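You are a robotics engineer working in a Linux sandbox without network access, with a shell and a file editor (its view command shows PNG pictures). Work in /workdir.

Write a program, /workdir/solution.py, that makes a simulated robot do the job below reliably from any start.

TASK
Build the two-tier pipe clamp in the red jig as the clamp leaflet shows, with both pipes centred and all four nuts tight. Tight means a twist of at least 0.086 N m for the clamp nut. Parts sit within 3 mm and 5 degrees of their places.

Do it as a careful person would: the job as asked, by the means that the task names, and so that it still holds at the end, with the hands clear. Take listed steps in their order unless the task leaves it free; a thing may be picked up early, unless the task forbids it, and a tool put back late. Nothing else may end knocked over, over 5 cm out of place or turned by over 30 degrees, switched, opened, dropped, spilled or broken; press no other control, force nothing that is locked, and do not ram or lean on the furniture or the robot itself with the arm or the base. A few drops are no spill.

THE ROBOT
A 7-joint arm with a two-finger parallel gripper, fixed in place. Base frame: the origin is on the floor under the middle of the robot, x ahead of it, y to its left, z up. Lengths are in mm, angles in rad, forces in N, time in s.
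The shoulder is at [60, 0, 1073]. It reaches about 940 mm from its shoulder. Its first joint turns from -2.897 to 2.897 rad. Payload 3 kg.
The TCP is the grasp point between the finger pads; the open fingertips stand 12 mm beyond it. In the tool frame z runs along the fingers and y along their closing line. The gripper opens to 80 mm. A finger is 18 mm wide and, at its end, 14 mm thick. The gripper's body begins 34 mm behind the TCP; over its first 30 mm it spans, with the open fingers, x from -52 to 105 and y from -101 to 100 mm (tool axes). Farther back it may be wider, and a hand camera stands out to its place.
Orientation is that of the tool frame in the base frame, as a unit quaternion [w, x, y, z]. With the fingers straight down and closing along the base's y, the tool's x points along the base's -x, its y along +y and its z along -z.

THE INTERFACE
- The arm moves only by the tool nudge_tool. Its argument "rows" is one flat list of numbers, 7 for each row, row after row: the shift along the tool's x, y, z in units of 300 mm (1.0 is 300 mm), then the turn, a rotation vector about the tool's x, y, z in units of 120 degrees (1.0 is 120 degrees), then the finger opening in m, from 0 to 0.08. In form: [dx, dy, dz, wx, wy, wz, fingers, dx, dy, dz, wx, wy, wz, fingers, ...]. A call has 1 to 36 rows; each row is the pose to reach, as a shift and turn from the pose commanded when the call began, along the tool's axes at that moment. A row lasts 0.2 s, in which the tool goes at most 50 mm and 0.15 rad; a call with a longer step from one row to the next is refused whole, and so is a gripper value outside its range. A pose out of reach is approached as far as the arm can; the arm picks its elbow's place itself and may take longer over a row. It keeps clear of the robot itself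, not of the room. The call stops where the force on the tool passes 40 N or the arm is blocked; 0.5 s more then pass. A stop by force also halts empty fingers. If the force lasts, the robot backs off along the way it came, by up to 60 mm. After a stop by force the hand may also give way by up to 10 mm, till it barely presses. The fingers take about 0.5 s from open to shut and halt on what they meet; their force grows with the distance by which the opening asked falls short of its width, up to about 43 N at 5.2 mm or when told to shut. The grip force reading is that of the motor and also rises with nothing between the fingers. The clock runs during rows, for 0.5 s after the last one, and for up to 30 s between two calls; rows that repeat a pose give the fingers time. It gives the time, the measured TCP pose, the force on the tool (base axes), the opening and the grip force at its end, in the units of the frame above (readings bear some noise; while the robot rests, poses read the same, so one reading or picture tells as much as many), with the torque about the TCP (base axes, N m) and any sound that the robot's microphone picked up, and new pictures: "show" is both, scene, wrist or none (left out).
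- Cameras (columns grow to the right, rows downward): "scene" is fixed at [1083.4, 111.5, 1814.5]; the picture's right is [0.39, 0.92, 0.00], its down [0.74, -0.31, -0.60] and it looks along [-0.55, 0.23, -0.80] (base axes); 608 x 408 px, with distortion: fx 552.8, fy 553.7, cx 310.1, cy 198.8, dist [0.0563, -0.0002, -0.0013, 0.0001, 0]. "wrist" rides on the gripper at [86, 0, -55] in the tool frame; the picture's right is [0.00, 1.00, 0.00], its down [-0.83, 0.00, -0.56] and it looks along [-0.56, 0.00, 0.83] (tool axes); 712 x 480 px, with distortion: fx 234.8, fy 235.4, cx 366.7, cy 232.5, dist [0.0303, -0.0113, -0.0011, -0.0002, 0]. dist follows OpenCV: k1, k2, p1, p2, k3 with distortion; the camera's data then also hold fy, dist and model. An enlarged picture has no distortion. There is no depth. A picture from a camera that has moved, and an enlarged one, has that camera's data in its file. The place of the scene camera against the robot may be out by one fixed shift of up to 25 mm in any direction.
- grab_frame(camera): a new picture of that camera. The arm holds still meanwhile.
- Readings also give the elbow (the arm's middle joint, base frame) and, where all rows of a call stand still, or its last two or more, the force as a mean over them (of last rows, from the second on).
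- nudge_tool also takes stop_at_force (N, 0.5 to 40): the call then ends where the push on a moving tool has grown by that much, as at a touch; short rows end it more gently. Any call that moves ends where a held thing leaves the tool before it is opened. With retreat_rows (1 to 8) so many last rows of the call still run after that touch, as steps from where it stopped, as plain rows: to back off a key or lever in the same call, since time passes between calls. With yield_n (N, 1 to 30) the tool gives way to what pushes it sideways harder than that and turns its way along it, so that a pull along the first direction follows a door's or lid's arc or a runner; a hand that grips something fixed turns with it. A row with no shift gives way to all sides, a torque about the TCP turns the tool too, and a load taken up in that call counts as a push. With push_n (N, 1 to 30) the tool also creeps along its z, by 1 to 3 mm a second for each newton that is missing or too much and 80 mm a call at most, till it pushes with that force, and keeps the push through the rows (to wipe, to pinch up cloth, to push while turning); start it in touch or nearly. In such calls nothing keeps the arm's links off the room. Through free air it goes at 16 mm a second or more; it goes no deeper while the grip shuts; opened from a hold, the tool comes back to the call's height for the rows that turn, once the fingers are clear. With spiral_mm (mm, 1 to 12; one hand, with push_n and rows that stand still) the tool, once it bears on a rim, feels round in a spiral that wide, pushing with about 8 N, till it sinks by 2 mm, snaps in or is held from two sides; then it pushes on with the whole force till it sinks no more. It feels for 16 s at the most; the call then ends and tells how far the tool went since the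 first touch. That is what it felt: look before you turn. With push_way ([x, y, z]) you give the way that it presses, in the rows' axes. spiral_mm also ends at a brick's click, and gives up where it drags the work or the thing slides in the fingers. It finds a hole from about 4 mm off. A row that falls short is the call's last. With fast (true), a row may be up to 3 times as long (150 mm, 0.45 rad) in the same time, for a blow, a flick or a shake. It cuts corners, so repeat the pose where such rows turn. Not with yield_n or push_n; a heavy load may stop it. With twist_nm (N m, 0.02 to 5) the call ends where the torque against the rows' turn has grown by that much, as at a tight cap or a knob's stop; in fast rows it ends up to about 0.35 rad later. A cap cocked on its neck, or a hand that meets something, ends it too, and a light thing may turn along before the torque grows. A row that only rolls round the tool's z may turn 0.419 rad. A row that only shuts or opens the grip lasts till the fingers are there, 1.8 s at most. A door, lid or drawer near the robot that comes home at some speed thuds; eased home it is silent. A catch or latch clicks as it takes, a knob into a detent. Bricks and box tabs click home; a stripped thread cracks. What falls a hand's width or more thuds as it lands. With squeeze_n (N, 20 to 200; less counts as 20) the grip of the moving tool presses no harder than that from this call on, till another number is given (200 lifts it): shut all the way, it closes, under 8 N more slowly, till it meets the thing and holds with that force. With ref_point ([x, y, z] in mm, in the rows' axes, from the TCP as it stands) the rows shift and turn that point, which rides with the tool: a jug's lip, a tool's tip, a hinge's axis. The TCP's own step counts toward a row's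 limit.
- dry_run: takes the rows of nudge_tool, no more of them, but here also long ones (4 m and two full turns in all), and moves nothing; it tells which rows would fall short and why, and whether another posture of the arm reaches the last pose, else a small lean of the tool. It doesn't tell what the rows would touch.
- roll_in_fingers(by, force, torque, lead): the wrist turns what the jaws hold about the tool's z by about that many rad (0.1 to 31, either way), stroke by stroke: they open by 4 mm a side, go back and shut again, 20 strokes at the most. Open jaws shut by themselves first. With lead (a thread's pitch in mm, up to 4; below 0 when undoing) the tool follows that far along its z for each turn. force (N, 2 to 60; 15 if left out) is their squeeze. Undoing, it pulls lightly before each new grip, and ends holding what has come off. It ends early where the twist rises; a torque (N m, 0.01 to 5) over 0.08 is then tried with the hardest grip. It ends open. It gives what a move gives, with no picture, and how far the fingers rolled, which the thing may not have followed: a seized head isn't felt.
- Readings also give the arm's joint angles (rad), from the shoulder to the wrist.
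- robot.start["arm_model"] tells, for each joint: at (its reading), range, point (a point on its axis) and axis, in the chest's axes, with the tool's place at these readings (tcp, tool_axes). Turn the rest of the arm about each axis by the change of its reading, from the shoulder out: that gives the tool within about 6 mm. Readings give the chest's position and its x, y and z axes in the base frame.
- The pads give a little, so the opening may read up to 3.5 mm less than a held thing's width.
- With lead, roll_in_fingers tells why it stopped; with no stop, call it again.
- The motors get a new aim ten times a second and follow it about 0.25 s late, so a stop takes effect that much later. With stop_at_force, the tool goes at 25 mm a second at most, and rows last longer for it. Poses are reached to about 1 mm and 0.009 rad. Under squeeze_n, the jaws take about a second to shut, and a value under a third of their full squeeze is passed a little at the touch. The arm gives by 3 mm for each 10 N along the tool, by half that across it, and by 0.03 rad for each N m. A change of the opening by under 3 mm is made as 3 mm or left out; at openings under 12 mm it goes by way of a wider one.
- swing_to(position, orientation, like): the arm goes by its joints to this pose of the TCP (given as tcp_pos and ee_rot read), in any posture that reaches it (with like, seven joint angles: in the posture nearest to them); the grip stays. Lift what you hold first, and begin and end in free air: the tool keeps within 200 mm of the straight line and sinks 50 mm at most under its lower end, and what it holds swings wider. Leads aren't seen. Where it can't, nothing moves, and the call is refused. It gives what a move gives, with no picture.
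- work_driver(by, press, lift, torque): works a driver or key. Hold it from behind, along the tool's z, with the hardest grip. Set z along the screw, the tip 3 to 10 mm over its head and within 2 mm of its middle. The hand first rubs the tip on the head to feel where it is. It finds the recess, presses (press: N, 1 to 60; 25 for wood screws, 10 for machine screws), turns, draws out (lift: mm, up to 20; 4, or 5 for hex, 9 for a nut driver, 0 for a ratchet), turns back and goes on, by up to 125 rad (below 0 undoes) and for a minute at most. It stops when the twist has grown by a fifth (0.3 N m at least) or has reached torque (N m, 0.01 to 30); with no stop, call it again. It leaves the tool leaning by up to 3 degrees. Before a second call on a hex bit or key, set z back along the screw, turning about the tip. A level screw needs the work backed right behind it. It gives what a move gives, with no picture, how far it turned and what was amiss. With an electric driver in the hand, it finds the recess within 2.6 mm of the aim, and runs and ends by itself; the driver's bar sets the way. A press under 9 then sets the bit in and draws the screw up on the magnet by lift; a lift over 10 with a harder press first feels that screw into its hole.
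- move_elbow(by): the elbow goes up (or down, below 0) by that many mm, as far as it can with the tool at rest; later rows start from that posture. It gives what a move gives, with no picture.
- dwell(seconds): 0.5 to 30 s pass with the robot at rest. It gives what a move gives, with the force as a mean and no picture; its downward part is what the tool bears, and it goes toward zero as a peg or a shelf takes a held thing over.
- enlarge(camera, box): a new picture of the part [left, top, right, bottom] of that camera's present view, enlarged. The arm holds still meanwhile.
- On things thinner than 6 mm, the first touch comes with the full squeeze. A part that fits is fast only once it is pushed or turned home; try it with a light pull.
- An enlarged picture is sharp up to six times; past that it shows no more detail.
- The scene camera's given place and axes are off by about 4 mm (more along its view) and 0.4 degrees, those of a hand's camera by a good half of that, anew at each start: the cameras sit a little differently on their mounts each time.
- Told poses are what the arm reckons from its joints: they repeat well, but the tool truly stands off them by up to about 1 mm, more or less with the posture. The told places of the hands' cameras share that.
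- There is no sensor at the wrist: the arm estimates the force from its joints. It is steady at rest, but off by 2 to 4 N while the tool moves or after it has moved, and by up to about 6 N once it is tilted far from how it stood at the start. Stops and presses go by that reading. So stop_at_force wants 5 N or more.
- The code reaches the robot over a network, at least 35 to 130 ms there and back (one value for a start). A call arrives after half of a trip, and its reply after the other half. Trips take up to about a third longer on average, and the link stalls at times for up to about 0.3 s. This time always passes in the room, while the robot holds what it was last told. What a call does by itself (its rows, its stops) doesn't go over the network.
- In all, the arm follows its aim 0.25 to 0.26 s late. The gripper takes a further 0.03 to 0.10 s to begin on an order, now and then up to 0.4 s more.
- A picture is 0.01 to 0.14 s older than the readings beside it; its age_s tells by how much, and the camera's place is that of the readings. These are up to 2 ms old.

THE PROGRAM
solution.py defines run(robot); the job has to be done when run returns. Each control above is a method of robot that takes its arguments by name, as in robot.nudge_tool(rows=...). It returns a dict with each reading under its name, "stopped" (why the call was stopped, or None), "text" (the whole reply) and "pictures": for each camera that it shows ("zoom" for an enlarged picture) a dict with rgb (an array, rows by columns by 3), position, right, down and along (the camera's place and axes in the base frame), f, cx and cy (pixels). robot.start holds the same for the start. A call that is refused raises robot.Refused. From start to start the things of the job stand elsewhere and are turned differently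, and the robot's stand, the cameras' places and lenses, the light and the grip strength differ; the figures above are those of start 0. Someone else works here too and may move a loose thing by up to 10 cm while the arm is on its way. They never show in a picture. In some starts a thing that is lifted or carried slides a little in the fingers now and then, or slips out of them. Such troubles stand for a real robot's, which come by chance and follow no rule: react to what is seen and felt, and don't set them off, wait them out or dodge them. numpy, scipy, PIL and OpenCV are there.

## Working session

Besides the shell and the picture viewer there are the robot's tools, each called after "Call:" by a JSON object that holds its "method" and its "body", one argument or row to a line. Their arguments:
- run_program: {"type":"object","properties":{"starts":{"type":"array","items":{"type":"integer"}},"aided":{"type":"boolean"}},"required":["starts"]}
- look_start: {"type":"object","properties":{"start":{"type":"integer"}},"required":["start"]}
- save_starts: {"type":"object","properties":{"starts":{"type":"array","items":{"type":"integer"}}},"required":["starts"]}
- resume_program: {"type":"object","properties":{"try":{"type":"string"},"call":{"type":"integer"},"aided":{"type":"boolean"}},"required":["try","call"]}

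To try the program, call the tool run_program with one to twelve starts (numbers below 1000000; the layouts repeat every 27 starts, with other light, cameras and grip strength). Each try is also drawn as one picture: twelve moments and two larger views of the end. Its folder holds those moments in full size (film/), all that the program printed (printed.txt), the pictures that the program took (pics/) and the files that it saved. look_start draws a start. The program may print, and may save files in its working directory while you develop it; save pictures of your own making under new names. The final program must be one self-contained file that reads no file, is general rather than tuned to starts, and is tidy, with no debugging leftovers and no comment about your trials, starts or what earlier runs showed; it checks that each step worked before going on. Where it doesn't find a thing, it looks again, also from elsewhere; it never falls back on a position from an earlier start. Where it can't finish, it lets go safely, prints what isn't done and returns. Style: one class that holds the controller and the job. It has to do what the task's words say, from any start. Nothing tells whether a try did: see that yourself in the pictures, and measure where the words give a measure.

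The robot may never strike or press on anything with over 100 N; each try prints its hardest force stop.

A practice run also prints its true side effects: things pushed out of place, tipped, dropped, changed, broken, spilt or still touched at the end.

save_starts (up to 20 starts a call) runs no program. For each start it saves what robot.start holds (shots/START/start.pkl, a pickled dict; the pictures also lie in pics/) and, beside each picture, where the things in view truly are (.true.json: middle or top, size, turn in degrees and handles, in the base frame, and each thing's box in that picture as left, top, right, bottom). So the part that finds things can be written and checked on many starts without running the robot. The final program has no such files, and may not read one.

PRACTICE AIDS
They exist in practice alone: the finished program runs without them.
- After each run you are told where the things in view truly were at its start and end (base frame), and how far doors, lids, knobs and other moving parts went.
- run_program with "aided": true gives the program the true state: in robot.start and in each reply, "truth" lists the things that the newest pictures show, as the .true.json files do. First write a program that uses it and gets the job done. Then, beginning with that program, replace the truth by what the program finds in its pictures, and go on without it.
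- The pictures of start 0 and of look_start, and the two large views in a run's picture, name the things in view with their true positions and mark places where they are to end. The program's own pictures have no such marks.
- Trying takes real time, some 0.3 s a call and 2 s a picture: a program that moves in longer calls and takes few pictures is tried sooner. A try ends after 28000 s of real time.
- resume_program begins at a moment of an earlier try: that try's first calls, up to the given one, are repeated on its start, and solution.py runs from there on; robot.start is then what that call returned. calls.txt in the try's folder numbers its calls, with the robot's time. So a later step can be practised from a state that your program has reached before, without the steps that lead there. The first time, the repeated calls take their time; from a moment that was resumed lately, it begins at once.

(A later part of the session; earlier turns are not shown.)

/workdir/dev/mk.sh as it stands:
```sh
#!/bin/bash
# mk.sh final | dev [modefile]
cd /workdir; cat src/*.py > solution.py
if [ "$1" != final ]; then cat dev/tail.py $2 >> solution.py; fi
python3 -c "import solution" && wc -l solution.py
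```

```bash
cd /workdir && sed -n 450,624p src/f_job.py
```

```text
        guesses = [pose((x, 0, z), turn(Y * pitch)) @ held.frame for x, z, pitch in slips]
        frame, match = refit(view, held.shape, held.frame, guesses, slack=GRIPPED, reaches=fit_reaches(held.shape))
        if held.shape.round:
            frame = frame @ pose(X * local(frame, held.frame[:3, 3])[0])
        if match > POOR_FIT:
            held.frame = upright(held.shape, frame, -Z)
        else:
            self.read(self.robot.dwell(seconds=2))
        if self.is_empty():
            raise RuntimeError(f"the {held.shape.name} has left the fingers")
        return match > POOR_FIT

    def is_empty(self):
        return self.reply["finger_gap"] < 3

    def is_built(self):
        return len(self.built) == len(STEPS)

    # ------------------------------------------------------------ planning

    def plan_fitting(self, step, grip, width, margin=0.7):
        """The best way to put a part that is held like this in its place: its pose there, and how far above that
        it is let go. None if there is no way."""
        shape, options = step.shape, []
        grip = upright(shape, grip, -Z)
        if shape is NUT and (abs(grip[0, 3]) > 1.6 or -grip[2, 2] < np.cos(0.08) or not 8.5 < grip[2, 3] < 12
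                             or width != NUT_WIDTH):
            return None
        longest_fall = np.clip(entry_height(step) - 7, 0, 60) if goes_on_studs(shape) else 0
        for yaw in np.arange(0, 6.28, shape.period):
            place = step.frame @ pose(rotation=turn(Z * yaw))
            tool = self.clamp @ place @ inverse(grip)
            if self.strain(tool) > OUT_OF_REACH or tool[2, 2] > -0.8:
                continue
            if shape is NUT:
                options.append(Record(place=place, fall=0, cost=abs(self.wrist_turn(tool) - 1.2)))
                continue
            hand = self.arm_points(tool, width, width + RELEASE)
            things, fall = [self.board] + self.assembly(), None
            for lift in np.linspace(longest_fall, 0, int(longest_fall / 2) + 1):
                if gaps(hand + Z * lift, things, margin + 1).min() < margin:
                    break
                fall = lift
            if fall is not None:
                faces_out = tool[:3, 0] @ (tool[:3, 3] - self.clamp[:3, 3]) > 25
                options.append(Record(place=place, fall=fall, cost=fall / 15 + self.effort(tool) + 0.5 * faces_out))
        return min(options, key=attrgetter("cost"), default=None)

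    def handling(self, shape, grasp):
        """The cost of a grasp, leaving the surroundings aside."""
        spoilt = sum(np.all(apart(grasp.tool, tool) < np.array((8, 0.15))) for tool in self.spoilt_grasps)
        turned = apart(grasp.tool, self.aim)[1] > 0.18
        return awkwardness(shape, grasp) + self.effort(grasp.tool) + 0.7 * turned + 8 * spoilt

    def plan_grasp(self, part, step):
        """The best grasp; one that lets the part go straight to its place is much preferred."""
        things = [thing for thing in self.things()
                  if thing.shape.long or apart(thing.frame, part.frame)[0] < 200]
        fittings, best, tried = {}, Record(cost=np.inf), []

        def cost(grasp):
            hand, way = self.arm_points(grasp.tool, grasp.opening), grasp.tool[:3, 2]
            swept = np.vstack([hand, hand - 12 * way, hand - STAND_OFF * way, hand + 30 * Z])
            return self.handling(part.shape, grasp) + self.crowding(swept, things)

        def better(grasp):
            grasp.cost = grasp.own_cost = cost(grasp)
            if grasp.cost < best.cost:
                grip = held_pose(grasp, part.frame)
                key = grasp.width, *np.round(grip[:3, 2:], 2).ravel()
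                if key not in fittings:
                    fittings[key] = self.plan_fitting(step, grip, grasp.width, margin=3)
                grasp.cost += (16 if part.shape.long else 8) * (fittings[key] is None)
            return min(best, grasp, key=attrgetter("cost"))

        options = grasps(part.shape, part.frame, step.frame[2, :3] if part.shape.sided else Z)
        options = [(self.handling(part.shape, option), option) for option in options]
        for least, grasp in sorted(options, key=itemgetter(0)):
            if least < best.cost:
                best, tried = better(grasp), tried + [grasp]
        if best.own_cost > 2 * EASY:
            kinds = {grasp.tool[:3, 1].tobytes(): grasp for grasp in sorted(tried, key=lambda option: -option.own_cost)}
            for grasp in sorted(kinds.values(), key=attrgetter("own_cost"))[:8]:
                change = optimize.fmin(lambda change, start=grasp: cost(varied(start, change)), np.zeros(5), maxfun=250,
                                       initial_simplex=2 * np.eye(6, 5), disp=False)
                best = better(varied(grasp, change))
        if best.cost > IMPOSSIBLE:
            self.doubt(part)
            raise RuntimeError(f"the hand cannot get at the {part.shape.name}")
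        return best

    def free_spots(self, shape):
        """The roomiest spots on the board, each with a cost."""
        spots = apply(self.board.frame, level_grid((-266, -126), (267, 127), 14, BOARD.half[2]).reshape(-1, 3))
        room = np.min([thing.shape.distance(local(thing.frame, spots + 4 * Z)) for thing in self.things()[1:]], axis=0)
        costs = (0.2 * np.maximum(shape.half.max() + 25 - room, 0) + norm(spots - self.aim[:3, 3]) / 300
                 + 0.1 * np.maximum(190 - norm(spots - self.jig.frame[:3, 3]), 0)
                 + 0.05 * np.maximum(np.abs(norm((spots - self.shoulder)[:, :2]) - 550) - 170, 0))
        return sorted(zip(costs, spots), key=itemgetter(0))[:120]

    def plan_setting_down(self, step):
        """The pose of the hand that lays the held part on a free spot, as nearly the right way up as it can.
        For want of room the part goes back to where it was taken."""
        shape, grip, things = self.held.shape, self.held.frame, self.things()
        best = Record(cost=IMPOSSIBLE, tool=self.held.taken_at)
        for spot_cost, spot in self.free_spots(shape):
            for yaw in np.arange(12) * np.pi / 6 + yaw_of(self.board.frame):
                flat = turn(Z * yaw) @ step.frame[:3, :3]
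                righting = turn_vector(swing(flat @ grip[2, :3], -Z))
                for tilt in np.unique(np.maximum(norm(righting) - np.arange(8) * 0.13, 0)):
                    tool = pose(spot, turn(unit(righting) * tilt) @ flat) @ inverse(grip)
                    tool = shifted(tool, Z * (spot[2] + 1 - self.outline(tool)[:, 2].min()))
                    quarter_turns_left = int(tilt > 0.8) + int(tilt > 1.9)
                    drop = underside(shape, tool @ grip) - spot[2]
                    cost = spot_cost + 10 * tilt + 20 * quarter_turns_left + drop + self.effort(tool)
                    if cost > best.cost:
                        continue
                    footprint = hull(shape, tool @ grip) * (1, 1, 0) + Z * (spot[2] + 4)
                    on_board = np.all(np.abs(local(self.board.frame, footprint)[:, :2]) < BOARD.half[:2] - 8)
                    if on_board and gaps(footprint, things[1:]).min() > 5.5:
                        cost += self.crowding(self.arm_points(tool, self.held.width + RELEASE), things)
                        best = min(best, Record(cost=cost, tool=tool), key=attrgetter("cost"))
            if best.cost < spot_cost + 5:
                break
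        return best.tool

    # ------------------------------------------------------------ handling

    def choose(self, step):
        """The part that suits the step best."""
        def cost(part):
            wrong_way = part.shape.sided and part.frame[2, 2] * step.frame[2, 2] < 0.5
            return wrong_way * (10 - 3 * part.frame[2, 2] * step.frame[2, 2]) + apart(part.frame, self.clamp)[0] / 300

        if self.missing(step.shape) > 0:
            self.search(step.shape)
        parts = [part for part in self.loose if part.shape is step.shape]
        if not parts:
            raise RuntimeError(f"no {step.shape.name} is to be found")
        return min(parts, key=cost)

    def check_place(self, part):
        """Measures a loose part anew, since it may have been moved."""
        self.forget(part)
        view = self.look_at(part.shape, part.frame, 16, self.assembly() + self.loose)
        frame, match = self.locate(view, part.shape, part.frame)
        if match < (POOR_FIT if part.shape.long and apart(frame, part.frame)[0] < 4 else FAIR_FIT):
            self.doubt(part)
            raise RuntimeError(f"the {part.shape.name} was no longer where it had been seen")
        part.frame, part.match = frame, match
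        self.loose.append(part)

    def approach(self, part, step):
        """Looks at a part from close by till the hand is ready over it; gives the grasp."""
        looks = 0
        for _ in range(12):
            grasp = self.plan_grasp(part, step)
            ready, onward = grasp.tool @ pose(Z * -STAND_OFF), (grasp.tool, self.raised(grasp.tool))
            if looks and np.all(apart(self.aim, ready) < np.array((16, 0.25))) and self.can_follow(*onward):
                return grasp
            self.move(self.raised(self.aim))
            self.opening = grasp.opening
            self.spoilt_grasps.append(grasp.tool)
            if self.travel(ready, *onward):
                looks += 1
                if looks > 3:
                    return grasp
                self.check_place(part)
            self.spoilt_grasps.pop()
        raise RuntimeError(f"the arm cannot reach the {part.shape.name}")

    def take(self, part, step):
        """Grips a part, checks its width between the fingers and lifts it."""
        grasp = self.approach(part, step)
        self.opening = grasp.opening
```

```bash
cd /workdir && cat dev/tail.py dev/m_jig.py dev/m_lastpipe.py; echo ------; head -c 3000 dev/m_res150.py; echo -----; cat tmp/mkres.py; ls runs | tail -20
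```

```text
# ---- development wrapper (never part of the final program)
import pickle as _pk, time as _tm, traceback as _tb
def tilt_of(f): return np.arccos(np.clip(f[2,2],-1,1))
def _overlay(view,items):
    im=np.ascontiguousarray(np.clip(255*(view.rgb/255.)**0.7,0,255).astype(np.uint8))
    for shape,frame in items:
        for p in visible_edges(view,shape,frame)[1]: cv2.circle(im,(int(p[0]*16),int(p[1]*16)),18,(0,255,255),-1,cv2.LINE_AA,4)
    return im
def run(robot):
    np.set_printoptions(precision=1,suppress=True,linewidth=200)
    L=open('log.txt','w'); B=ClampBuilder; G=globals(); st=Record(n=0,depth=0,b=None,setbacks=[])
    def log(*a): print('%6.1f'%st.b.reply['clock'],*a,file=L,flush=True)
    def P(f,ref=None):
        f=f if ref is None else inverse(ref)@f
        return '%s y%.1f t%.1f'%(f[:3,3],np.degrees(np.arctan2(f[1,0],f[0,0])),np.degrees(tilt_of(f)))
    class R:
        start=robot.start; Refused=robot.Refused
        def __getattr__(s,k):
            def f(**a):
                if _tm.time()-t0>MAXREAL: raise KeyboardInterrupt
                r=getattr(robot,k)(**a); o={x:y for x,y in a.items() if x!='rows'}
                if k=='dry_run' and 'short' in r['text']: log('   DRY',r['text'][:200])
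                if k=='dwell': log('   before dwell',st.b.reply['tcp_pos'])
                if k not in('enlarge','grab_frame','dry_run') and (r['stopped'] or set(o)-{'stop_at_force'}):
                    log('   call',k,o,'->',(r['stopped'] or '')[:70],'t',r['clock'],'tcp',r['tcp_pos'],'F',r['wrist_force'],'T',r['ft_torque'],'gap',r['finger_gap'],'q7',r['joint angles'][6])
                if k=='roll_in_fingers': log('   TEXT',[l for l in r['text'].split('\n') if 'roll' in l])
                if 'sound' in r.get('text','') or 'heard' in r.get('text',''): log('   SOUND',[l for l in r['text'].split('\n') if 'sound' in l or 'heard' in l])
                return r
            return f
    def wrapfit(name):
        f=G[name]
        def g(view,shape,guess,*a,**k):
            if name=='best_fit': guess=list(guess)
            st.depth+=1
            try: r=f(view,shape,guess,*a,**k)
            finally: st.depth-=1
            if not st.depth and hasattr(view,'n') and not getattr(view,'area',0):
                g0=guess[0] if name=='best_fit' else guess; nm=getattr(shape,'name','fingers')
                log('  v%d'%view.n,name,nm,'m%.2f'%r[1],'d',r[0][:3,3]-g0[:3,3],'a%.1f'%np.degrees(apart(r[0],g0)[1]),'at',P(r[0]))
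                cv2.imwrite('v%03d.jpg'%view.n,_overlay(view,[(shape,r[0])])[:,:,::-1],[1,80])
                _pk.dump(dict(png=cv2.imencode('.jpg',view.rgb,[1,97,cv2.IMWRITE_JPEG_SAMPLING_FACTOR,cv2.IMWRITE_JPEG_SAMPLING_FACTOR_444])[1],camera=view.camera,focal=view.focal,centre=view.centre,shape=nm,guess=g0,result=r,
                    screens=[(getattr(t.shape,'name',None) or (t.shape.half[1]-29)*2,t.frame) for t in view.screens]),open('v%03d.pkl'%view.n,'wb'))
            return r
        G[name]=g
    for n in('fit','best_fit','settle'): wrapfit(n)
    def after(name,fn=None):
        f=getattr(B,name)
        def g(s,*a,**k):
            t=_tm.process_time()
            try: r=f(s,*a,**k)
            except Exception as e:
                if name=='try_step': log('SETBACK',repr(e)); st.setbacks.append('%d:%s'%(len(s.built),'staged' if 'as it was held' in str(e) else 'slip' if 'left the tool' in str(e) else 'gone' if 'no longer' in str(e) and 'jig' not in str(e) else str(e)[:60]))
                if name=='try_step' and len(st.setbacks)>=MAXSET: raise KeyboardInterrupt
                raise
            if fn: fn(s,r,_tm.process_time()-t,*a)
            return r
        setattr(B,name,g)
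    def looked(s,v,t,*a): st.n+=1; v.n=st.n
    def area(s,v,t,p): v.area=1; log(' area v%d'%v.n,local(s.board.frame,p)); cv2.imwrite('v%03d.jpg'%v.n,v.rgb[:,:,::-1])
    def surveyed(s,r,t):
        log('SURVEY cpu %.1f'%t,{k.name:s.missing(k) for k in KINDS if s.missing(k)},'jig',P(s.jig.frame),'board',P(s.board.frame))
        for x in s.loose: log('   ',x.shape.name,P(x.frame,s.board.frame),'m%.2f'%x.match)
        _pk.dump(dict(loose=[(x.shape.name,x.frame,x.match) for x in s.loose],jig=s.jig.frame,board=s.board.frame,clutter=s.clutter.astype(np.float16),correction=s.correction),open('survey.pkl','wb'))
    after('look',looked); after('picture_of_area',area); after('survey',surveyed); after('try_step')
    after('plan_grasp',lambda s,g,t,p,step: log(' grasp',p.shape.name,P(p.frame,s.board.frame),'grip',P(inverse(g.tool)@p.frame),'w',g.width,'awk %.1f strain %.1f lean %.2f cost %.1f wt %.1f cpu %.1f'%(awkwardness(p.shape,g),s.strain(g.tool),np.arccos(min(1,-g.tool[2,2])),g.cost,s.wrist_turn(g.tool),t)))
    after('plan_setting_down',lambda s,g,t,step: log(' set down',P(g@s.held.frame,s.board.frame),'cpu %.1f'%t))
    after('take',lambda s,r,t,*a: log(' taken gap',s.reply['finger_gap'],'q',np.array(s.reply['joint angles'])))
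    after('feel_way',lambda s,r,t,*a: log('  felt short %.1f'%r,'F',s.reply['wrist_force']))
    after('lower',lambda s,r,t,step,plan: log(' lowered',P(s.tool@s.held.frame,s.clamp@step.frame),'fall',plan.fall,'F',s.reply['wrist_force']))
    after('seating',lambda s,r,t,step: log(' seating',r))
    after('do_step',lambda s,r,t,step: log('DONE',len(s.built),step.shape.name,'cpu %.1f real %d'%(t,_tm.time()-t0)))
    t0=_tm.time(); st.b=b=B(R())
    try: MODE(b,log)
    except KeyboardInterrupt: log('ABORTED'); print('aborted')
    except Exception: log(_tb.format_exc()); print(_tb.format_exc()[-200:])
    print('built',len(b.built),'real',int(_tm.time()-t0),st.setbacks)
MAXSET,MAXREAL=9,9000
def MODE(b,log): b.build()
def MODE(b,log):
    log('start',b.reply['joint angles'],'wt %.2f'%b.wrist_turn(b.tool),'strain %.1f'%b.strain(b.tool))
    tr=b.travel
    def tr2(t,*o):
        log(' travel',t[:3,3],'wt %.2f'%b.wrist_turn(t),'z',(10*t[:3,2])); r=tr(t,*o); log('  ->',r,b.reply['joint angles']); return r
    b.travel=tr2
    try: b.calibrate_camera(); b.find_jig()
    finally: log(b.reply['text'])
MAXSET,MAXREAL=30,14000
def MODE(b,log):
    rng=np.random.default_rng(int(b.wide.rgb.sum())); centre,seating=b.centre_pipe,b.seating; seen=[]
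    def centre2(step,tol):
        if len(b.built)<len(STEPS): return centre(step,tol)
        d=rng.uniform(3.5,6)*rng.choice([-1,1]); log('INJECT',d)
        def s2(st):
            r=seating(st); seen.append(None if r is None else round(float(r),2)); return None if r is None else r-d*(len(seen)==1)
        b.seating=s2; centre(step,[.1]); r=centre(step,tol); print('shift %.1f'%d,seen); return r
    b.centre_pipe=centre2; b.build()
------
MAXSET,MAXREAL=9,9000
_run=run
def run(robot):
    robot.start['pictures']=robot.grab_frame(camera='wrist')['pictures']; robot.start.setdefault('arm_model',{'point':[[60,0,0]]})
    _run(robot)
def MODE(b,log):
    import zlib,base64
    d=_pk.loads(zlib.decompress(base64.b64decode(BLOB))); N={s.name:s for s in KINDS}
    b.board,b.jig=thing_at(BOARD,np.array(d['board'])),thing_at(JIG,np.array(d['jig'])); b.place_clamp(np.array(d['clamp']))
    b.clutter=np.frombuffer(d['clutter'][1],np.uint8).reshape(d['clutter'][0]).astype(float); b.correction=np.array(d['correction'])
    b.loose=[thing_at(N[n],np.array(f),m) for n,f,m in d['loose']]; b.note_supports(); b.loose=[]; b.built=STEPS[:18]
    un=b.unwind
    def un2():
        a=b.wrist_turn(b.tool),np.array(b.reply['joint angles']).round(2).tolist(); un(); print('unwind %.2f'%a[0],a[1],'-> %.2f'%b.wrist_turn(b.tool),b.reply['joint angles'][6],b.reply['finger_gap'])
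    b.unwind=un2
    for _ in range(3):
        if b.held is None: b.roll(-5*np.pi,2*NUT_TORQUE)
    b.retreat(); b.do_step(STEPS[18])
    b.move(b.raised(b.aim)); b.view_from_above(b.clamp[:3,3],200); b.look(apply(b.clamp,CORNERS*(100,50,50))); b.withdraw()
BLOB='eNrtXQt4FNXZDopaEiD3hARIgHBZIEK4BAiEJISQUVEjF21UogaMQkBgAxgFKReRBBQpUpGbFEVEFGlERCmYKGptUVF/a2lViuKNioLXSkXxP2cuOzM7s5vZZGb27M77vs/TJ7Kz3dmd97znnO985zsLz5nvjnCVnhcRETFtxoxZFe4WZe5zXKUx5L8nTiufNLXT5PJpN3WaNbli2jT3uWXulq4y93kuruHUqfmHMlpv4hrq8ua/cPyxL7j6099eP73XqCe4gqu3DH3o6JL2FWXu81386y9W3PoGl0/fwX2+jct76/TGR1+tuIgrWJI/PH7D2K3kwgtcXN7pzff3nHK2mss7XHTo9F97/EA+49dffz380xKuoOahO295uS6PXPgbFxchQueP/K+FPyoquPwTv4wYcGRY7xp3q8nktiPJbUeRu3n7ttafD941n2s4+deTkQ+lF3D1/6z8a6d3z4viXhi+L7dP2j3byYe0dnH59PX1EXOEd3T46lKu/svHyhMyjy7nCu588OVPnjv0GLmwDbnt47nPTql873mu/uNV/dZWPvIs+aLktr/+xz5y22X/vPi9vNXkwraGb/v4zq03vPbCKzXuaHrbMeS2Y+mv/XXGxVfNvJpr+NM/6y7YMIT8iF9lffT7GxMe5ApuvOyD4jVXtSYfEufiXz9/6nDy/0PfUXZkCpf36eioyDWZh8ivfd3E87JS3yAXxru4+pNzquccn5fA5X08Y8efro/fI/zaJ9b9RG57c8vbH+8zlVyYYPi2v8rfGzc/6v0ad2JpJPmnWbPn3Nhp5rTy2RXupDJ3MvkW7chveupkUvXUD2uJJk7ccb+r+9+4huSqtiktI3O5gqqafd++WJRPPjOFXFh3Yu63h665lL4j8cX0c1pwDaMnfvNe5bjLyLf4dtO195y8hFyYSi7scur0+Z9v7Mzlj+5yQb89p/L4H7+w9MwJrmDZgB0jnl5Dn1J7w9/iw8kft9p16HSNu0NpK/JPsydPmd5p5pSZFe6OZe408iXS6Zf4au2Upyb8hWt4qvu9fbbn/sI1nPPo0b+P+UcWV/C7m6uH/3dCCfnITuRC+vrcwRfz76j8Tc23XP3LCY/89939c7mCu64+tf7wa+vIhZ3Jhec89cTxzbV3c3nZdf95tf7enYKCHns4nTyKRxfdnL38S3JhF+MKuv3QpaXtH6txZ5SeS/5p+pzZ7q5l7m7k9rvT2//+26u3P9iWy398zQPbjk15kKv/+tUfz0acupsrWFR35XVPjbqCfFgPoiTy+o6OY48L75j5w01cQ8Sbp7/b+kYX8gz6d14x+Y2PyYUu0gBOnj/mzN6jr3D5LXKeOVLcc5pw+9v2kwZec9eyE2dSDpMLexq//WOrir85crjG3Wsyue3e5LYz6W2ffqThodNHuIatTy249p9jlnL1J97v/cL4qqHkbmpzR7xV35F8yIXkQvL61R/3+Ex4x4b7NnD137z97In27X/PFSx+dOK4abdVkwv7kNv+6rfjxo15bzyX982ge+YduPKMcNsfXvACue3hy15eNWgUubCv4dv+bOjB3Sf2daxxZ5XGkn+6eca0GzvNmlk+qaJKbAf9ytz9yZcZwLeDgV9+d2dL0g6OtNvuuraGq/9+ceG4LpkzuYIFG07HHGuxnnz0QNoOyOvJu1/k3/FVm/d7c/XPvtb+3hP//j+u4I5fWxyYNa8/uTCbfJnvV548mlBWwOUtarG//0UPHRS+zKf3vUO+zJPvRN5w4UXkwkGGv8x/ov6wfcuNPWvcgyeT2x5CbjuHV35uyU8/NxD-----
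import pickle,zlib,base64,numpy as np
d=pickle.load(open('/workdir/runs/030_start150/survey.pkl','rb'))
d=dict(loose=[(n,f.tolist(),float(m)) for n,f,m in d['loose']],jig=d['jig'].tolist(),board=d['board'].tolist(),correction=d['correction'].tolist(),clutter=(d['clutter'].shape,np.clip(d['clutter'],0,255).round().astype(np.uint8).tobytes()),
       clamp=pickle.load(open('/workdir/runs/030_start150/v202.pkl','rb'))['result'][0].tolist())
blob=base64.b64encode(zlib.compress(pickle.dumps(d,2),9)).decode()
open('/workdir/dev/m_res150.py','w').write('''MAXSET,MAXREAL=9,9000
_run=run
def run(robot):
    robot.start['pictures']=robot.grab_frame(camera='wrist')['pictures']; robot.start.setdefault('arm_model',{'point':[[60,0,0]]})
    _run(robot)
def MODE(b,log):
    import zlib,base64
    d=_pk.loads(zlib.decompress(base64.b64decode(BLOB))); N={s.name:s for s in KINDS}
    b.board,b.jig=thing_at(BOARD,np.array(d['board'])),thing_at(JIG,np.array(d['jig'])); b.place_clamp(np.array(d['clamp']))
    b.clutter=np.frombuffer(d['clutter'][1],np.uint8).reshape(d['clutter'][0]).astype(float); b.correction=np.array(d['correction'])
    b.loose=[thing_at(N[n],np.array(f),m) for n,f,m in d['loose']]; b.note_supports(); b.loose=[]; b.built=STEPS[:18]
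    un=b.unwind
    def un2():
        a=b.wrist_turn(b.tool),np.array(b.reply['joint angles']).round(2).tolist(); un(); print('unwind %.2f'%a[0],a[1],'-> %.2f'%b.wrist_turn(b.tool),b.reply['joint angles'][6],b.reply['finger_gap'])
    b.unwind=un2
    for _ in range(3):
        if b.held is None: b.roll(-5*np.pi,2*NUT_TORQUE)
    b.retreat(); b.do_step(STEPS[18])
    b.move(b.raised(b.aim)); b.view_from_above(b.clamp[:3,3],200); b.look(apply(b.clamp,CORNERS*(100,50,50))); b.withdraw()
BLOB=%r
'''.replace('%r',repr(blob)))
print(len(blob))
030_start146
030_start147
030_start148
030_start149
030_start150
031_start150
032_start151
032_start152
032_start153
032_start154
032_start155
032_start156
032_start157
032_start158
032_start159
032_start160
032_start161
032_start162
034_start154
036_start160
```

```bash
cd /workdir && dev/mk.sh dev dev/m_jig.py
```

```text
1803 solution.py
```

Call:
{"method": "run_program", "body": {
  "starts": [154,373,424,390,454,352,379,312]
}}

```text
start 154: the program ran to its end; ended at 11 s after 66 calls; force stops 0; side effects: none; picture: runs/045_start154/film.png
truly, at the start (base frame, mm): red clamp jig middle [156.0, 531.0, 760.0], turned -5.0 degrees; stud plate middle [166.0, 641.0, 807.0], turned -5.0 degrees; green half shell middle [9.0, 382.0, 759.0], turned 17.0 degrees; green half shell middle [-49.0, 439.0, 759.0], turned -5.0 degrees; thick steel pipe middle [145.0, 417.0, 761.0], turned -96.0 degrees; green half shell middle [-108.0, 445.0, 759.0], turned -5.0 degrees; green half shell middle [21.0, 538.0, 759.0], turned -5.0 degrees; gold spacer plate middle [280.0, 409.0, 759.0], turned -5.0 degrees; gold spacer plate middle [340.0, 404.0, 759.0], turned -5.0 degrees; black half shell middle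 [-39.0, 544.0, 757.0], turned -5.0 degrees; black half shell middle [-193.0, 462.0, 748.0], turned 119.0 degrees; thin steel pipe middle [355.0, 623.0, 758.0], turned 85.0 degrees; black half shell middle [30.0, 643.0, 757.0], turned -5.0 degrees; black half shell middle [-30.0, 649.0, 757.0], turned -5.0 degrees; silver cover plate middle [289.0, 509.0, 760.0], turned -5.0 degrees; silver cover plate middle [349.0, 503.0, 760.0], turned -5.0 degrees
truly, at the end (base frame, mm): red clamp jig middle [156.0, 531.0, 760.0], turned -5.0 degrees; stud plate middle [166.0, 641.0, 807.0], turned -5.0 degrees; green half shell middle [9.0, 382.0, 759.0], turned 17.0 degrees; green half shell middle [-49.0, 439.0, 759.0], turned -5.0 degrees; thick steel pipe middle [145.0, 417.0, 761.0], turned -96.0 degrees; green half shell middle [-108.0, 445.0, 759.0], turned -5.0 degrees; green half shell middle [21.0, 538.0, 759.0], turned -5.0 degrees; gold spacer plate middle [280.0, 409.0, 759.0], turned -5.0 degrees; gold spacer plate middle [340.0, 404.0, 759.0], turned -5.0 degrees; black half shell middle [-39.0, 544.0, 757.0], turned -5.0 degrees; black half shell middle [-193.0, 462.0, 748.0], turned 119.0 degrees; thin steel pipe middle [355.0, 623.0, 758.0], turned 85.0 degrees; black half shell middle [30.0, 643.0, 757.0], turned -5.0 degrees; black half shell middle [-30.0, 649.0, 757.0], turned -5.0 degrees; silver cover plate middle [289.0, 509.0, 760.0], turned -5.0 degrees; silver cover plate middle [349.0, 503.0, 760.0], turned -5.0 degrees
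find_jig()
                               ~~~~~~~~~~^^
  File "solution.py", line 1087, in find_jig
    raise RuntimeError("the red jig is not to be seen")
RuntimeError: the red jig is not to be seen

built 0 real 55 []

start 373: the program ran to its end; ended at 5 s after 7 calls; force stops 0; side effects: none; picture: runs/045_start373/film.png
truly, at the start (base frame, mm): red clamp jig middle [286.0, 575.0, 760.0], turned -2.0 degrees; stud plate middle [289.0, 685.0, 807.0], turned -2.0 degrees; green half shell middle [148.0, 469.0, 759.0], turned -2.0 degrees; green half shell middle [88.0, 471.0, 759.0], turned -2.0 degrees; thick steel pipe middle [282.0, 460.0, 761.0], turned -92.0 degrees; green half shell middle [28.0, 473.0, 759.0], turned -2.0 degrees; green half shell middle [151.0, 574.0, 759.0], turned -2.0 degrees; gold spacer plate middle [417.0, 461.0, 759.0], turned -2.0 degrees; gold spacer plate middle [477.0, 459.0, 759.0], turned -2.0 degrees; black half shell middle [9.0, 688.0, 757.0], turned 145.0 degrees; black half shell middle [-78.0, 502.0, 748.0], turned -178.0 degrees; thin steel pipe middle [479.0, 679.0, 758.0], turned 88.0 degrees; black half shell middle [154.0, 679.0, 757.0], turned -2.0 degrees; black half shell middle [94.0, 681.0, 757.0], turned -2.0 degrees; silver cover plate middle [421.0, 561.0, 760.0], turned -2.0 degrees; silver cover plate middle [481.0, 559.0, 760.0], turned -2.0 degrees
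truly, at the end (base frame, mm): red clamp jig middle [286.0, 575.0, 760.0], turned -2.0 degrees; stud plate middle [289.0, 685.0, 807.0], turned -2.0 degrees; green half shell middle [148.0, 469.0, 759.0], turned -2.0 degrees; green half shell middle [88.0, 471.0, 759.0], turned -2.0 degrees; thick steel pipe middle [282.0, 460.0, 761.0], turned -92.0 degrees; green half shell middle [28.0, 473.0, 759.0], turned -2.0 degrees; green half shell middle [151.0, 574.0, 759.0], turned -2.0 degrees; gold spacer plate middle [417.0, 461.0, 759.0], turned -2.0 degrees; gold spacer plate middle [477.0, 459.0, 759.0], turned -2.0 degrees; black half shell middle [9.0, 688.0, 757.0], turned 145.0 degrees; black half shell middle [-78.0, 502.0, 748.0], turned -178.0 degrees; thin steel pipe middle [479.0, 679.0, 758.0], turned 88.0 degrees; black half shell middle [154.0, 679.0, 757.0], turned -2.0 degrees; black half shell middle [94.0, 681.0, 757.0], turned -2.0 degrees; silver cover plate middle [421.0, 561.0, 760.0], turned -2.0 degrees; silver cover plate middle [481.0, 559.0, 760.0], turned -2.0 degrees
built 0 real 9 []

start 424: the program ran to its end; ended at 5 s after 7 calls; force stops 0; side effects: none; picture: runs/045_start424/film.png
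truly, at the start (base frame, mm): red clamp jig middle [155.0, 531.0, 760.0], turned -5.0 degrees; stud plate middle [165.0, 641.0, 807.0], turned -5.0 degrees; green half shell middle [9.0, 382.0, 759.0], turned 17.0 degrees; green half shell middle [-49.0, 439.0, 759.0], turned -5.0 degrees; thick steel pipe middle [145.0, 417.0, 761.0], turned -96.0 degrees; green half shell middle [-109.0, 445.0, 759.0], turned -5.0 degrees; green half shell middle [21.0, 538.0, 759.0], turned -5.0 degrees; gold spacer plate middle [280.0, 409.0, 759.0], turned -5.0 degrees; gold spacer plate middle [340.0, 404.0, 759.0], turned -5.0 degrees; black half shell middle [-39.0, 544.0, 757.0], turned -5.0 degrees; black half shell middle [-193.0, 462.0, 748.0], turned 119.0 degrees; thin steel pipe middle [355.0, 623.0, 758.0], turned 85.0 degrees; black half shell middle [30.0, 643.0, 757.0], turned -5.0 degrees; black half shell middle [-30.0, 649.0, 757.0], turned -5.0 degrees; silver cover plate middle [289.0, 509.0, 760.0], turned -5.0 degrees; silver cover plate middle [349.0, 503.0, 760.0], turned -5.0 degrees
truly, at the end (base frame, mm): red clamp jig middle [155.0, 531.0, 760.0], turned -5.0 degrees; stud plate middle [165.0, 641.0, 807.0], turned -5.0 degrees; green half shell middle [9.0, 382.0, 759.0], turned 17.0 degrees; green half shell middle [-49.0, 439.0, 759.0], turned -5.0 degrees; thick steel pipe middle [145.0, 417.0, 761.0], turned -96.0 degrees; green half shell middle [-109.0, 445.0, 759.0], turned -5.0 degrees; green half shell middle [21.0, 538.0, 759.0], turned -5.0 degrees; gold spacer plate middle [280.0, 409.0, 759.0], turned -5.0 degrees; gold spacer plate middle [340.0, 404.0, 759.0], turned -5.0 degrees; black half shell middle [-39.0, 544.0, 757.0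], turned -5.0 degrees; black half shell middle [-193.0, 462.0, 748.0], turned 119.0 degrees; thin steel pipe middle [355.0, 623.0, 758.0], turned 85.0 degrees; black half shell middle [30.0, 643.0, 757.0], turned -5.0 degrees; black half shell middle [-30.0, 649.0, 757.0], turned -5.0 degrees; silver cover plate middle [289.0, 509.0, 760.0], turned -5.0 degrees; silver cover plate middle [349.0, 503.0, 760.0], turned -5.0 degrees
built 0 real 11 []

start 390: the program ran to its end; ended at 5 s after 7 calls; force stops 0; side effects: none; picture: runs/045_start390/film.png
truly, at the start (base frame, mm): red clamp jig middle [243.0, 614.0, 760.0], turned -1.0 degrees; stud plate middle [245.0, 724.0, 807.0], turned -1.0 degrees; green half shell middle [72.0, 510.0, 759.0], turned -4.0 degrees; green half shell middle [-133.0, 552.0, 750.0], turned -169.0 degrees; thick steel pipe middle [241.0, 499.0, 761.0], turned -91.0 degrees; green half shell middle [-14.0, 508.0, 759.0], turned -1.0 degrees; green half shell middle [108.0, 611.0, 759.0], turned -1.0 degrees; gold spacer plate middle [376.0, 502.0, 759.0], turned -1.0 degrees; gold spacer plate middle [436.0, 501.0, 759.0], turned -1.0 degrees; black half shell middle [-18.0, 724.0, 757.0], turned -36.0 degrees; black half shell middle [-32.0, 615.0, 757.0], turned 160.0 degrees; thin steel pipe middle [435.0, 721.0, 758.0], turned 89.0 degrees; black half shell middle [110.0, 716.0, 757.0], turned -1.0 degrees; black half shell middle [50.0, 717.0, 757.0], turned -1.0 degrees; silver cover plate middle [378.0, 602.0, 760.0], turned -1.0 degrees; silver cover plate middle [438.0, 601.0, 760.0], turned -1.0 degrees
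truly, at the end (base frame, mm): red clamp jig middle [243.0, 614.0, 760.0], turned -1.0 degrees; stud plate middle [245.0, 724.0, 807.0], turned -1.0 degrees; green half shell middle [72.0, 510.0, 759.0], turned -4.0 degrees; green half shell middle [-133.0, 552.0, 750.0], turned -169.0 degrees; thick steel pipe middle [241.0, 499.0, 761.0], turned -91.0 degrees; green half shell middle [-14.0, 508.0, 759.0], turned -1.0 degrees; green half shell middle [108.0, 611.0, 759.0], turned -1.0 degrees; gold spacer plate middle [376.0, 502.0, 759.0], turned -1.0 degrees; gold spacer plate middle [436.0, 501.0, 759.0], turned -1.0 degrees; black half shell middle [-18.0, 724.0, 757.0], turned -36.0 degrees; black half shell middle [-32.0, 615.0, 757.0], turned 160.0 degrees; thin steel pipe middle [435.0, 721.0, 758.0], turned 89.0 degrees; black half shell middle [110.0, 716.0, 757.0], turned -1.0 degrees; black half shell middle [50.0, 717.0, 757.0], turned -1.0 degrees; silver cover plate middle [378.0, 602.0, 760.0], turned -1.0 degrees; silver cover plate middle [438.0, 601.0, 760.0], turned -1.0 degrees
built 0 real 9 []

start 454: the program ran to its end; ended at 5 s after 7 calls; force stops 0; side effects: none; picture: runs/045_start454/film.png
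truly, at the start (base frame, mm): red clamp jig middle [286.0, 575.0, 760.0], turned -2.0 degrees; stud plate middle [289.0, 685.0, 807.0], turned -2.0 degrees; green half shell middle [148.0, 469.0, 759.0], turned -2.0 degrees; green half shell middle [88.0, 471.0, 759.0], turned -2.0 degrees; thick steel pipe middle [282.0, 460.0, 761.0], turned -92.0 degrees; green half shell middle [28.0, 473.0, 759.0], turned -2.0 degrees; green half shell middle [151.0, 574.0, 759.0], turned -2.0 degrees; gold spacer plate middle [417.0, 461.0, 759.0], turned -2.0 degrees; gold spacer plate middle [477.0, 459.0, 759.0], turned -2.0 degrees; black half shell middle [9.0, 688.0, 757.0], turned 145.0 degrees; black half shell middle [-78.0, 502.0, 748.0], turned -178.0 degrees; thin steel pipe middle [479.0, 679.0, 758.0], turned 88.0 degrees; black half shell middle [154.0, 679.0, 757.0], turned -2.0 degrees; black half shell middle [94.0, 681.0, 757.0], turned -2.0 degrees; silver cover plate middle [421.0, 561.0, 760.0], turned -2.0 degrees; silver cover plate middle [481.0, 559.0, 760.0], turned -2.0 degrees
truly, at the end (base frame, mm): red clamp jig middle [286.0, 575.0, 760.0], turned -2.0 degrees; stud plate middle [289.0, 685.0, 807.0], turned -2.0 degrees; green half shell middle [148.0, 469.0, 759.0], turned -2.0 degrees; green half shell middle [88.0, 471.0, 759.0], turned -2.0 degrees; thick steel pipe middle [282.0, 460.0, 761.0], turned -92.0 degrees; green half shell middle [28.0, 473.0, 759.0], turned -2.0 degrees; green half shell middle [151.0, 574.0, 759.0], turned -2.0 degrees; gold spacer plate middle [417.0, 461.0, 759.0], turned -2.0 degrees; gold spacer plate middle [477.0, 459.0, 759.0], turned -2.0 degrees; black half shell middle [9.0, 688.0, 757.0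], turned 145.0 degrees; black half shell middle [-78.0, 502.0, 748.0], turned -178.0 degrees; thin steel pipe middle [479.0, 679.0, 758.0], turned 88.0 degrees; black half shell middle [154.0, 679.0, 757.0], turned -2.0 degrees; black half shell middle [94.0, 681.0, 757.0], turned -2.0 degrees; silver cover plate middle [421.0, 561.0, 760.0], turned -2.0 degrees; silver cover plate middle [481.0, 559.0, 760.0], turned -2.0 degrees
built 0 real 10 []

start 352: the program ran to its end; ended at 4 s after 7 calls; force stops 0; side effects: none; picture: runs/045_start352/film.png
truly, at the start (base frame, mm): red clamp jig middle [574.0, 37.0, 760.0], turned -51.0 degrees; stud plate middle [660.0, 105.0, 807.0], turned -51.0 degrees; green half shell middle [398.0, 100.0, 759.0], turned -66.0 degrees; green half shell middle [337.0, 261.0, 750.0], turned -80.0 degrees; thick steel pipe middle [484.0, -35.0, 761.0], turned -142.0 degrees; green half shell middle [329.0, 167.0, 759.0], turned -51.0 degrees; green half shell middle [486.0, 139.0, 759.0], turned -51.0 degrees; gold spacer plate middle [573.0, -138.0, 759.0], turned -51.0 degrees; gold spacer plate middle [610.0, -184.0, 759.0], turned -51.0 degrees; black half shell middle [448.0, 186.0, 757.0], turned -51.0 degrees; black half shell middle [533.0, 422.0, 748.0], turned -1.0 degrees; thin steel pipe middle [779.0, -43.0, 758.0], turned 39.0 degrees; black half shell middle [568.0, 204.0, 757.0], turned -51.0 degrees; black half shell middle [530.0, 251.0, 757.0], turned -51.0 degrees; silver cover plate middle [651.0, -75.0, 760.0], turned -51.0 degrees; silver cover plate middle [688.0, -122.0, 760.0], turned -51.0 degrees
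truly, at the end (base frame, mm): red clamp jig middle [574.0, 37.0, 760.0], turned -51.0 degrees; stud plate middle [660.0, 105.0, 807.0], turned -51.0 degrees; green half shell middle [398.0, 100.0, 759.0], turned -66.0 degrees; green half shell middle [337.0, 261.0, 750.0], turned -80.0 degrees; thick steel pipe middle [484.0, -35.0, 761.0], turned -142.0 degrees; green half shell middle [329.0, 167.0, 759.0], turned -51.0 degrees; green half shell middle [486.0, 139.0, 759.0], turned -51.0 degrees; gold spacer plate middle [573.0, -138.0, 759.0], turned -51.0 degrees; gold spacer plate middle [610.0, -184.0, 759.0], turned -51.0 degrees; black half shell middle [448.0, 186.0, 757.0], turned -51.0 degrees; black half shell middle [533.0, 422.0, 748.0], turned -1.0 degrees; thin steel pipe middle [779.0, -43.0, 758.0], turned 39.0 degrees; black half shell middle [568.0, 204.0, 757.0], turned -51.0 degrees; black half shell middle [530.0, 251.0, 757.0], turned -51.0 degrees; silver cover plate middle [651.0, -75.0, 760.0], turned -51.0 degrees; silver cover plate middle [688.0, -122.0, 760.0], turned -51.0 degrees
built 0 real 10 []

start 379: the program ran to its end; ended at 4 s after 7 calls; force stops 0; side effects: none; picture: runs/045_start379/film.png
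truly, at the start (base frame, mm): red clamp jig middle [574.0, 37.0, 760.0], turned -51.0 degrees; stud plate middle [660.0, 105.0, 807.0], turned -51.0 degrees; green half shell middle [398.0, 100.0, 759.0], turned -66.0 degrees; green half shell middle [337.0, 261.0, 750.0], turned -80.0 degrees; thick steel pipe middle [484.0, -35.0, 761.0], turned -142.0 degrees; green half shell middle [329.0, 167.0, 759.0], turned -51.0 degrees; green half shell middle [486.0, 139.0, 759.0], turned -51.0 degrees; gold spacer plate middle [573.0, -138.0, 759.0], turned -51.0 degrees; gold spacer plate middle [610.0, -184.0, 759.0], turned -51.0 degrees; black half shell middle [448.0, 186.0, 757.0], turned -51.0 degrees; black half shell middle [533.0, 422.0, 748.0], turned -1.0 degrees; thin steel pipe middle [779.0, -43.0, 758.0], turned 39.0 degrees; black half shell middle [568.0, 204.0, 757.0], turned -51.0 degrees; black half shell middle [530.0, 251.0, 757.0], turned -51.0 degrees; silver cover plate middle [651.0, -75.0, 760.0], turned -51.0 degrees; silver cover plate middle [688.0, -122.0, 760.0], turned -51.0 degrees
truly, at the end (base frame, mm): red clamp jig middle [574.0, 37.0, 760.0], turned -51.0 degrees; stud plate middle [660.0, 105.0, 807.0], turned -51.0 degrees; green half shell middle [398.0, 100.0, 759.0], turned -66.0 degrees; green half shell middle [337.0, 261.0, 750.0], turned -80.0 degrees; thick steel pipe middle [484.0, -35.0, 761.0], turned -142.0 degrees; green half shell middle [329.0, 167.0, 759.0], turned -51.0 degrees; green half shell middle [486.0, 139.0, 759.0], turned -51.0 degrees; gold spacer plate middle [573.0, -138.0, 759.0], turned -51.0 degrees; gold spacer plate middle [610.0, -184.0, 759.0], turned -51.0 degrees; black half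 shell middle [448.0, 186.0, 757.0], turned -51.0 degrees; black half shell middle [533.0, 422.0, 748.0], turned -1.0 degrees; thin steel pipe middle [779.0, -43.0, 758.0], turned 39.0 degrees; black half shell middle [568.0, 204.0, 757.0], turned -51.0 degrees; black half shell middle [530.0, 251.0, 757.0], turned -51.0 degrees; silver cover plate middle [651.0, -75.0, 760.0], turned -51.0 degrees; silver cover plate middle [688.0, -122.0, 760.0], turned -51.0 degrees
built 0 real 8 []

start 312: the program ran to its end; ended at 5 s after 7 calls; force stops 0; side effects: none; picture: runs/045_start312/film.png
truly, at the start (base frame, mm): red clamp jig middle [303.0, 559.0, 760.0], turned 4.0 degrees; stud plate middle [296.0, 669.0, 807.0], turned 4.0 degrees; green half shell middle [289.0, 387.0, 756.0], turned 117.0 degrees; green half shell middle [-33.0, 518.0, 750.0], turned -2.0 degrees; thick steel pipe middle [311.0, 445.0, 761.0], turned -87.0 degrees; green half shell middle [56.0, 433.0, 759.0], turned 4.0 degrees; green half shell middle [169.0, 546.0, 759.0], turned 4.0 degrees; gold spacer plate middle [445.0, 458.0, 759.0], turned 4.0 degrees; gold spacer plate middle [505.0, 462.0, 759.0], turned 4.0 degrees; black half shell middle [-31.0, 626.0, 748.0], turned 106.0 degrees; black half shell middle [103.0, 541.0, 757.0], turned 115.0 degrees; thin steel pipe middle [485.0, 682.0, 758.0], turned 94.0 degrees; black half shell middle [162.0, 650.0, 757.0], turned 4.0 degrees; black half shell middle [102.0, 646.0, 757.0], turned 4.0 degrees; silver cover plate middle [438.0, 558.0, 760.0], turned 4.0 degrees; silver cover plate middle [498.0, 562.0, 760.0], turned 4.0 degrees
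truly, at the end (base frame, mm): red clamp jig middle [303.0, 559.0, 760.0], turned 4.0 degrees; stud plate middle [296.0, 669.0, 807.0], turned 4.0 degrees; green half shell middle [289.0, 387.0, 756.0], turned 117.0 degrees; green half shell middle [-33.0, 518.0, 750.0], turned -2.0 degrees; thick steel pipe middle [311.0, 445.0, 761.0], turned -87.0 degrees; green half shell middle [56.0, 433.0, 759.0], turned 4.0 degrees; green half shell middle [169.0, 546.0, 759.0], turned 4.0 degrees; gold spacer plate middle [445.0, 458.0, 759.0], turned 4.0 degrees; gold spacer plate middle [505.0, 462.0, 759.0], turned 4.0 degrees; black half shell middle [-31.0, 626.0, 748.0], turned 106.0 degrees; black half shell middle [103.0, 541.0, 757.0], turned 115.0 degrees; thin steel pipe middle [485.0, 682.0, 758.0], turned 94.0 degrees; black half shell middle [162.0, 650.0, 757.0], turned 4.0 degrees; black half shell middle [102.0, 646.0, 757.0], turned 4.0 degrees; silver cover plate middle [438.0, 558.0, 760.0], turned 4.0 degrees; silver cover plate middle [498.0, 562.0, 760.0], turned 4.0 degrees
built 0 real 9 []
```

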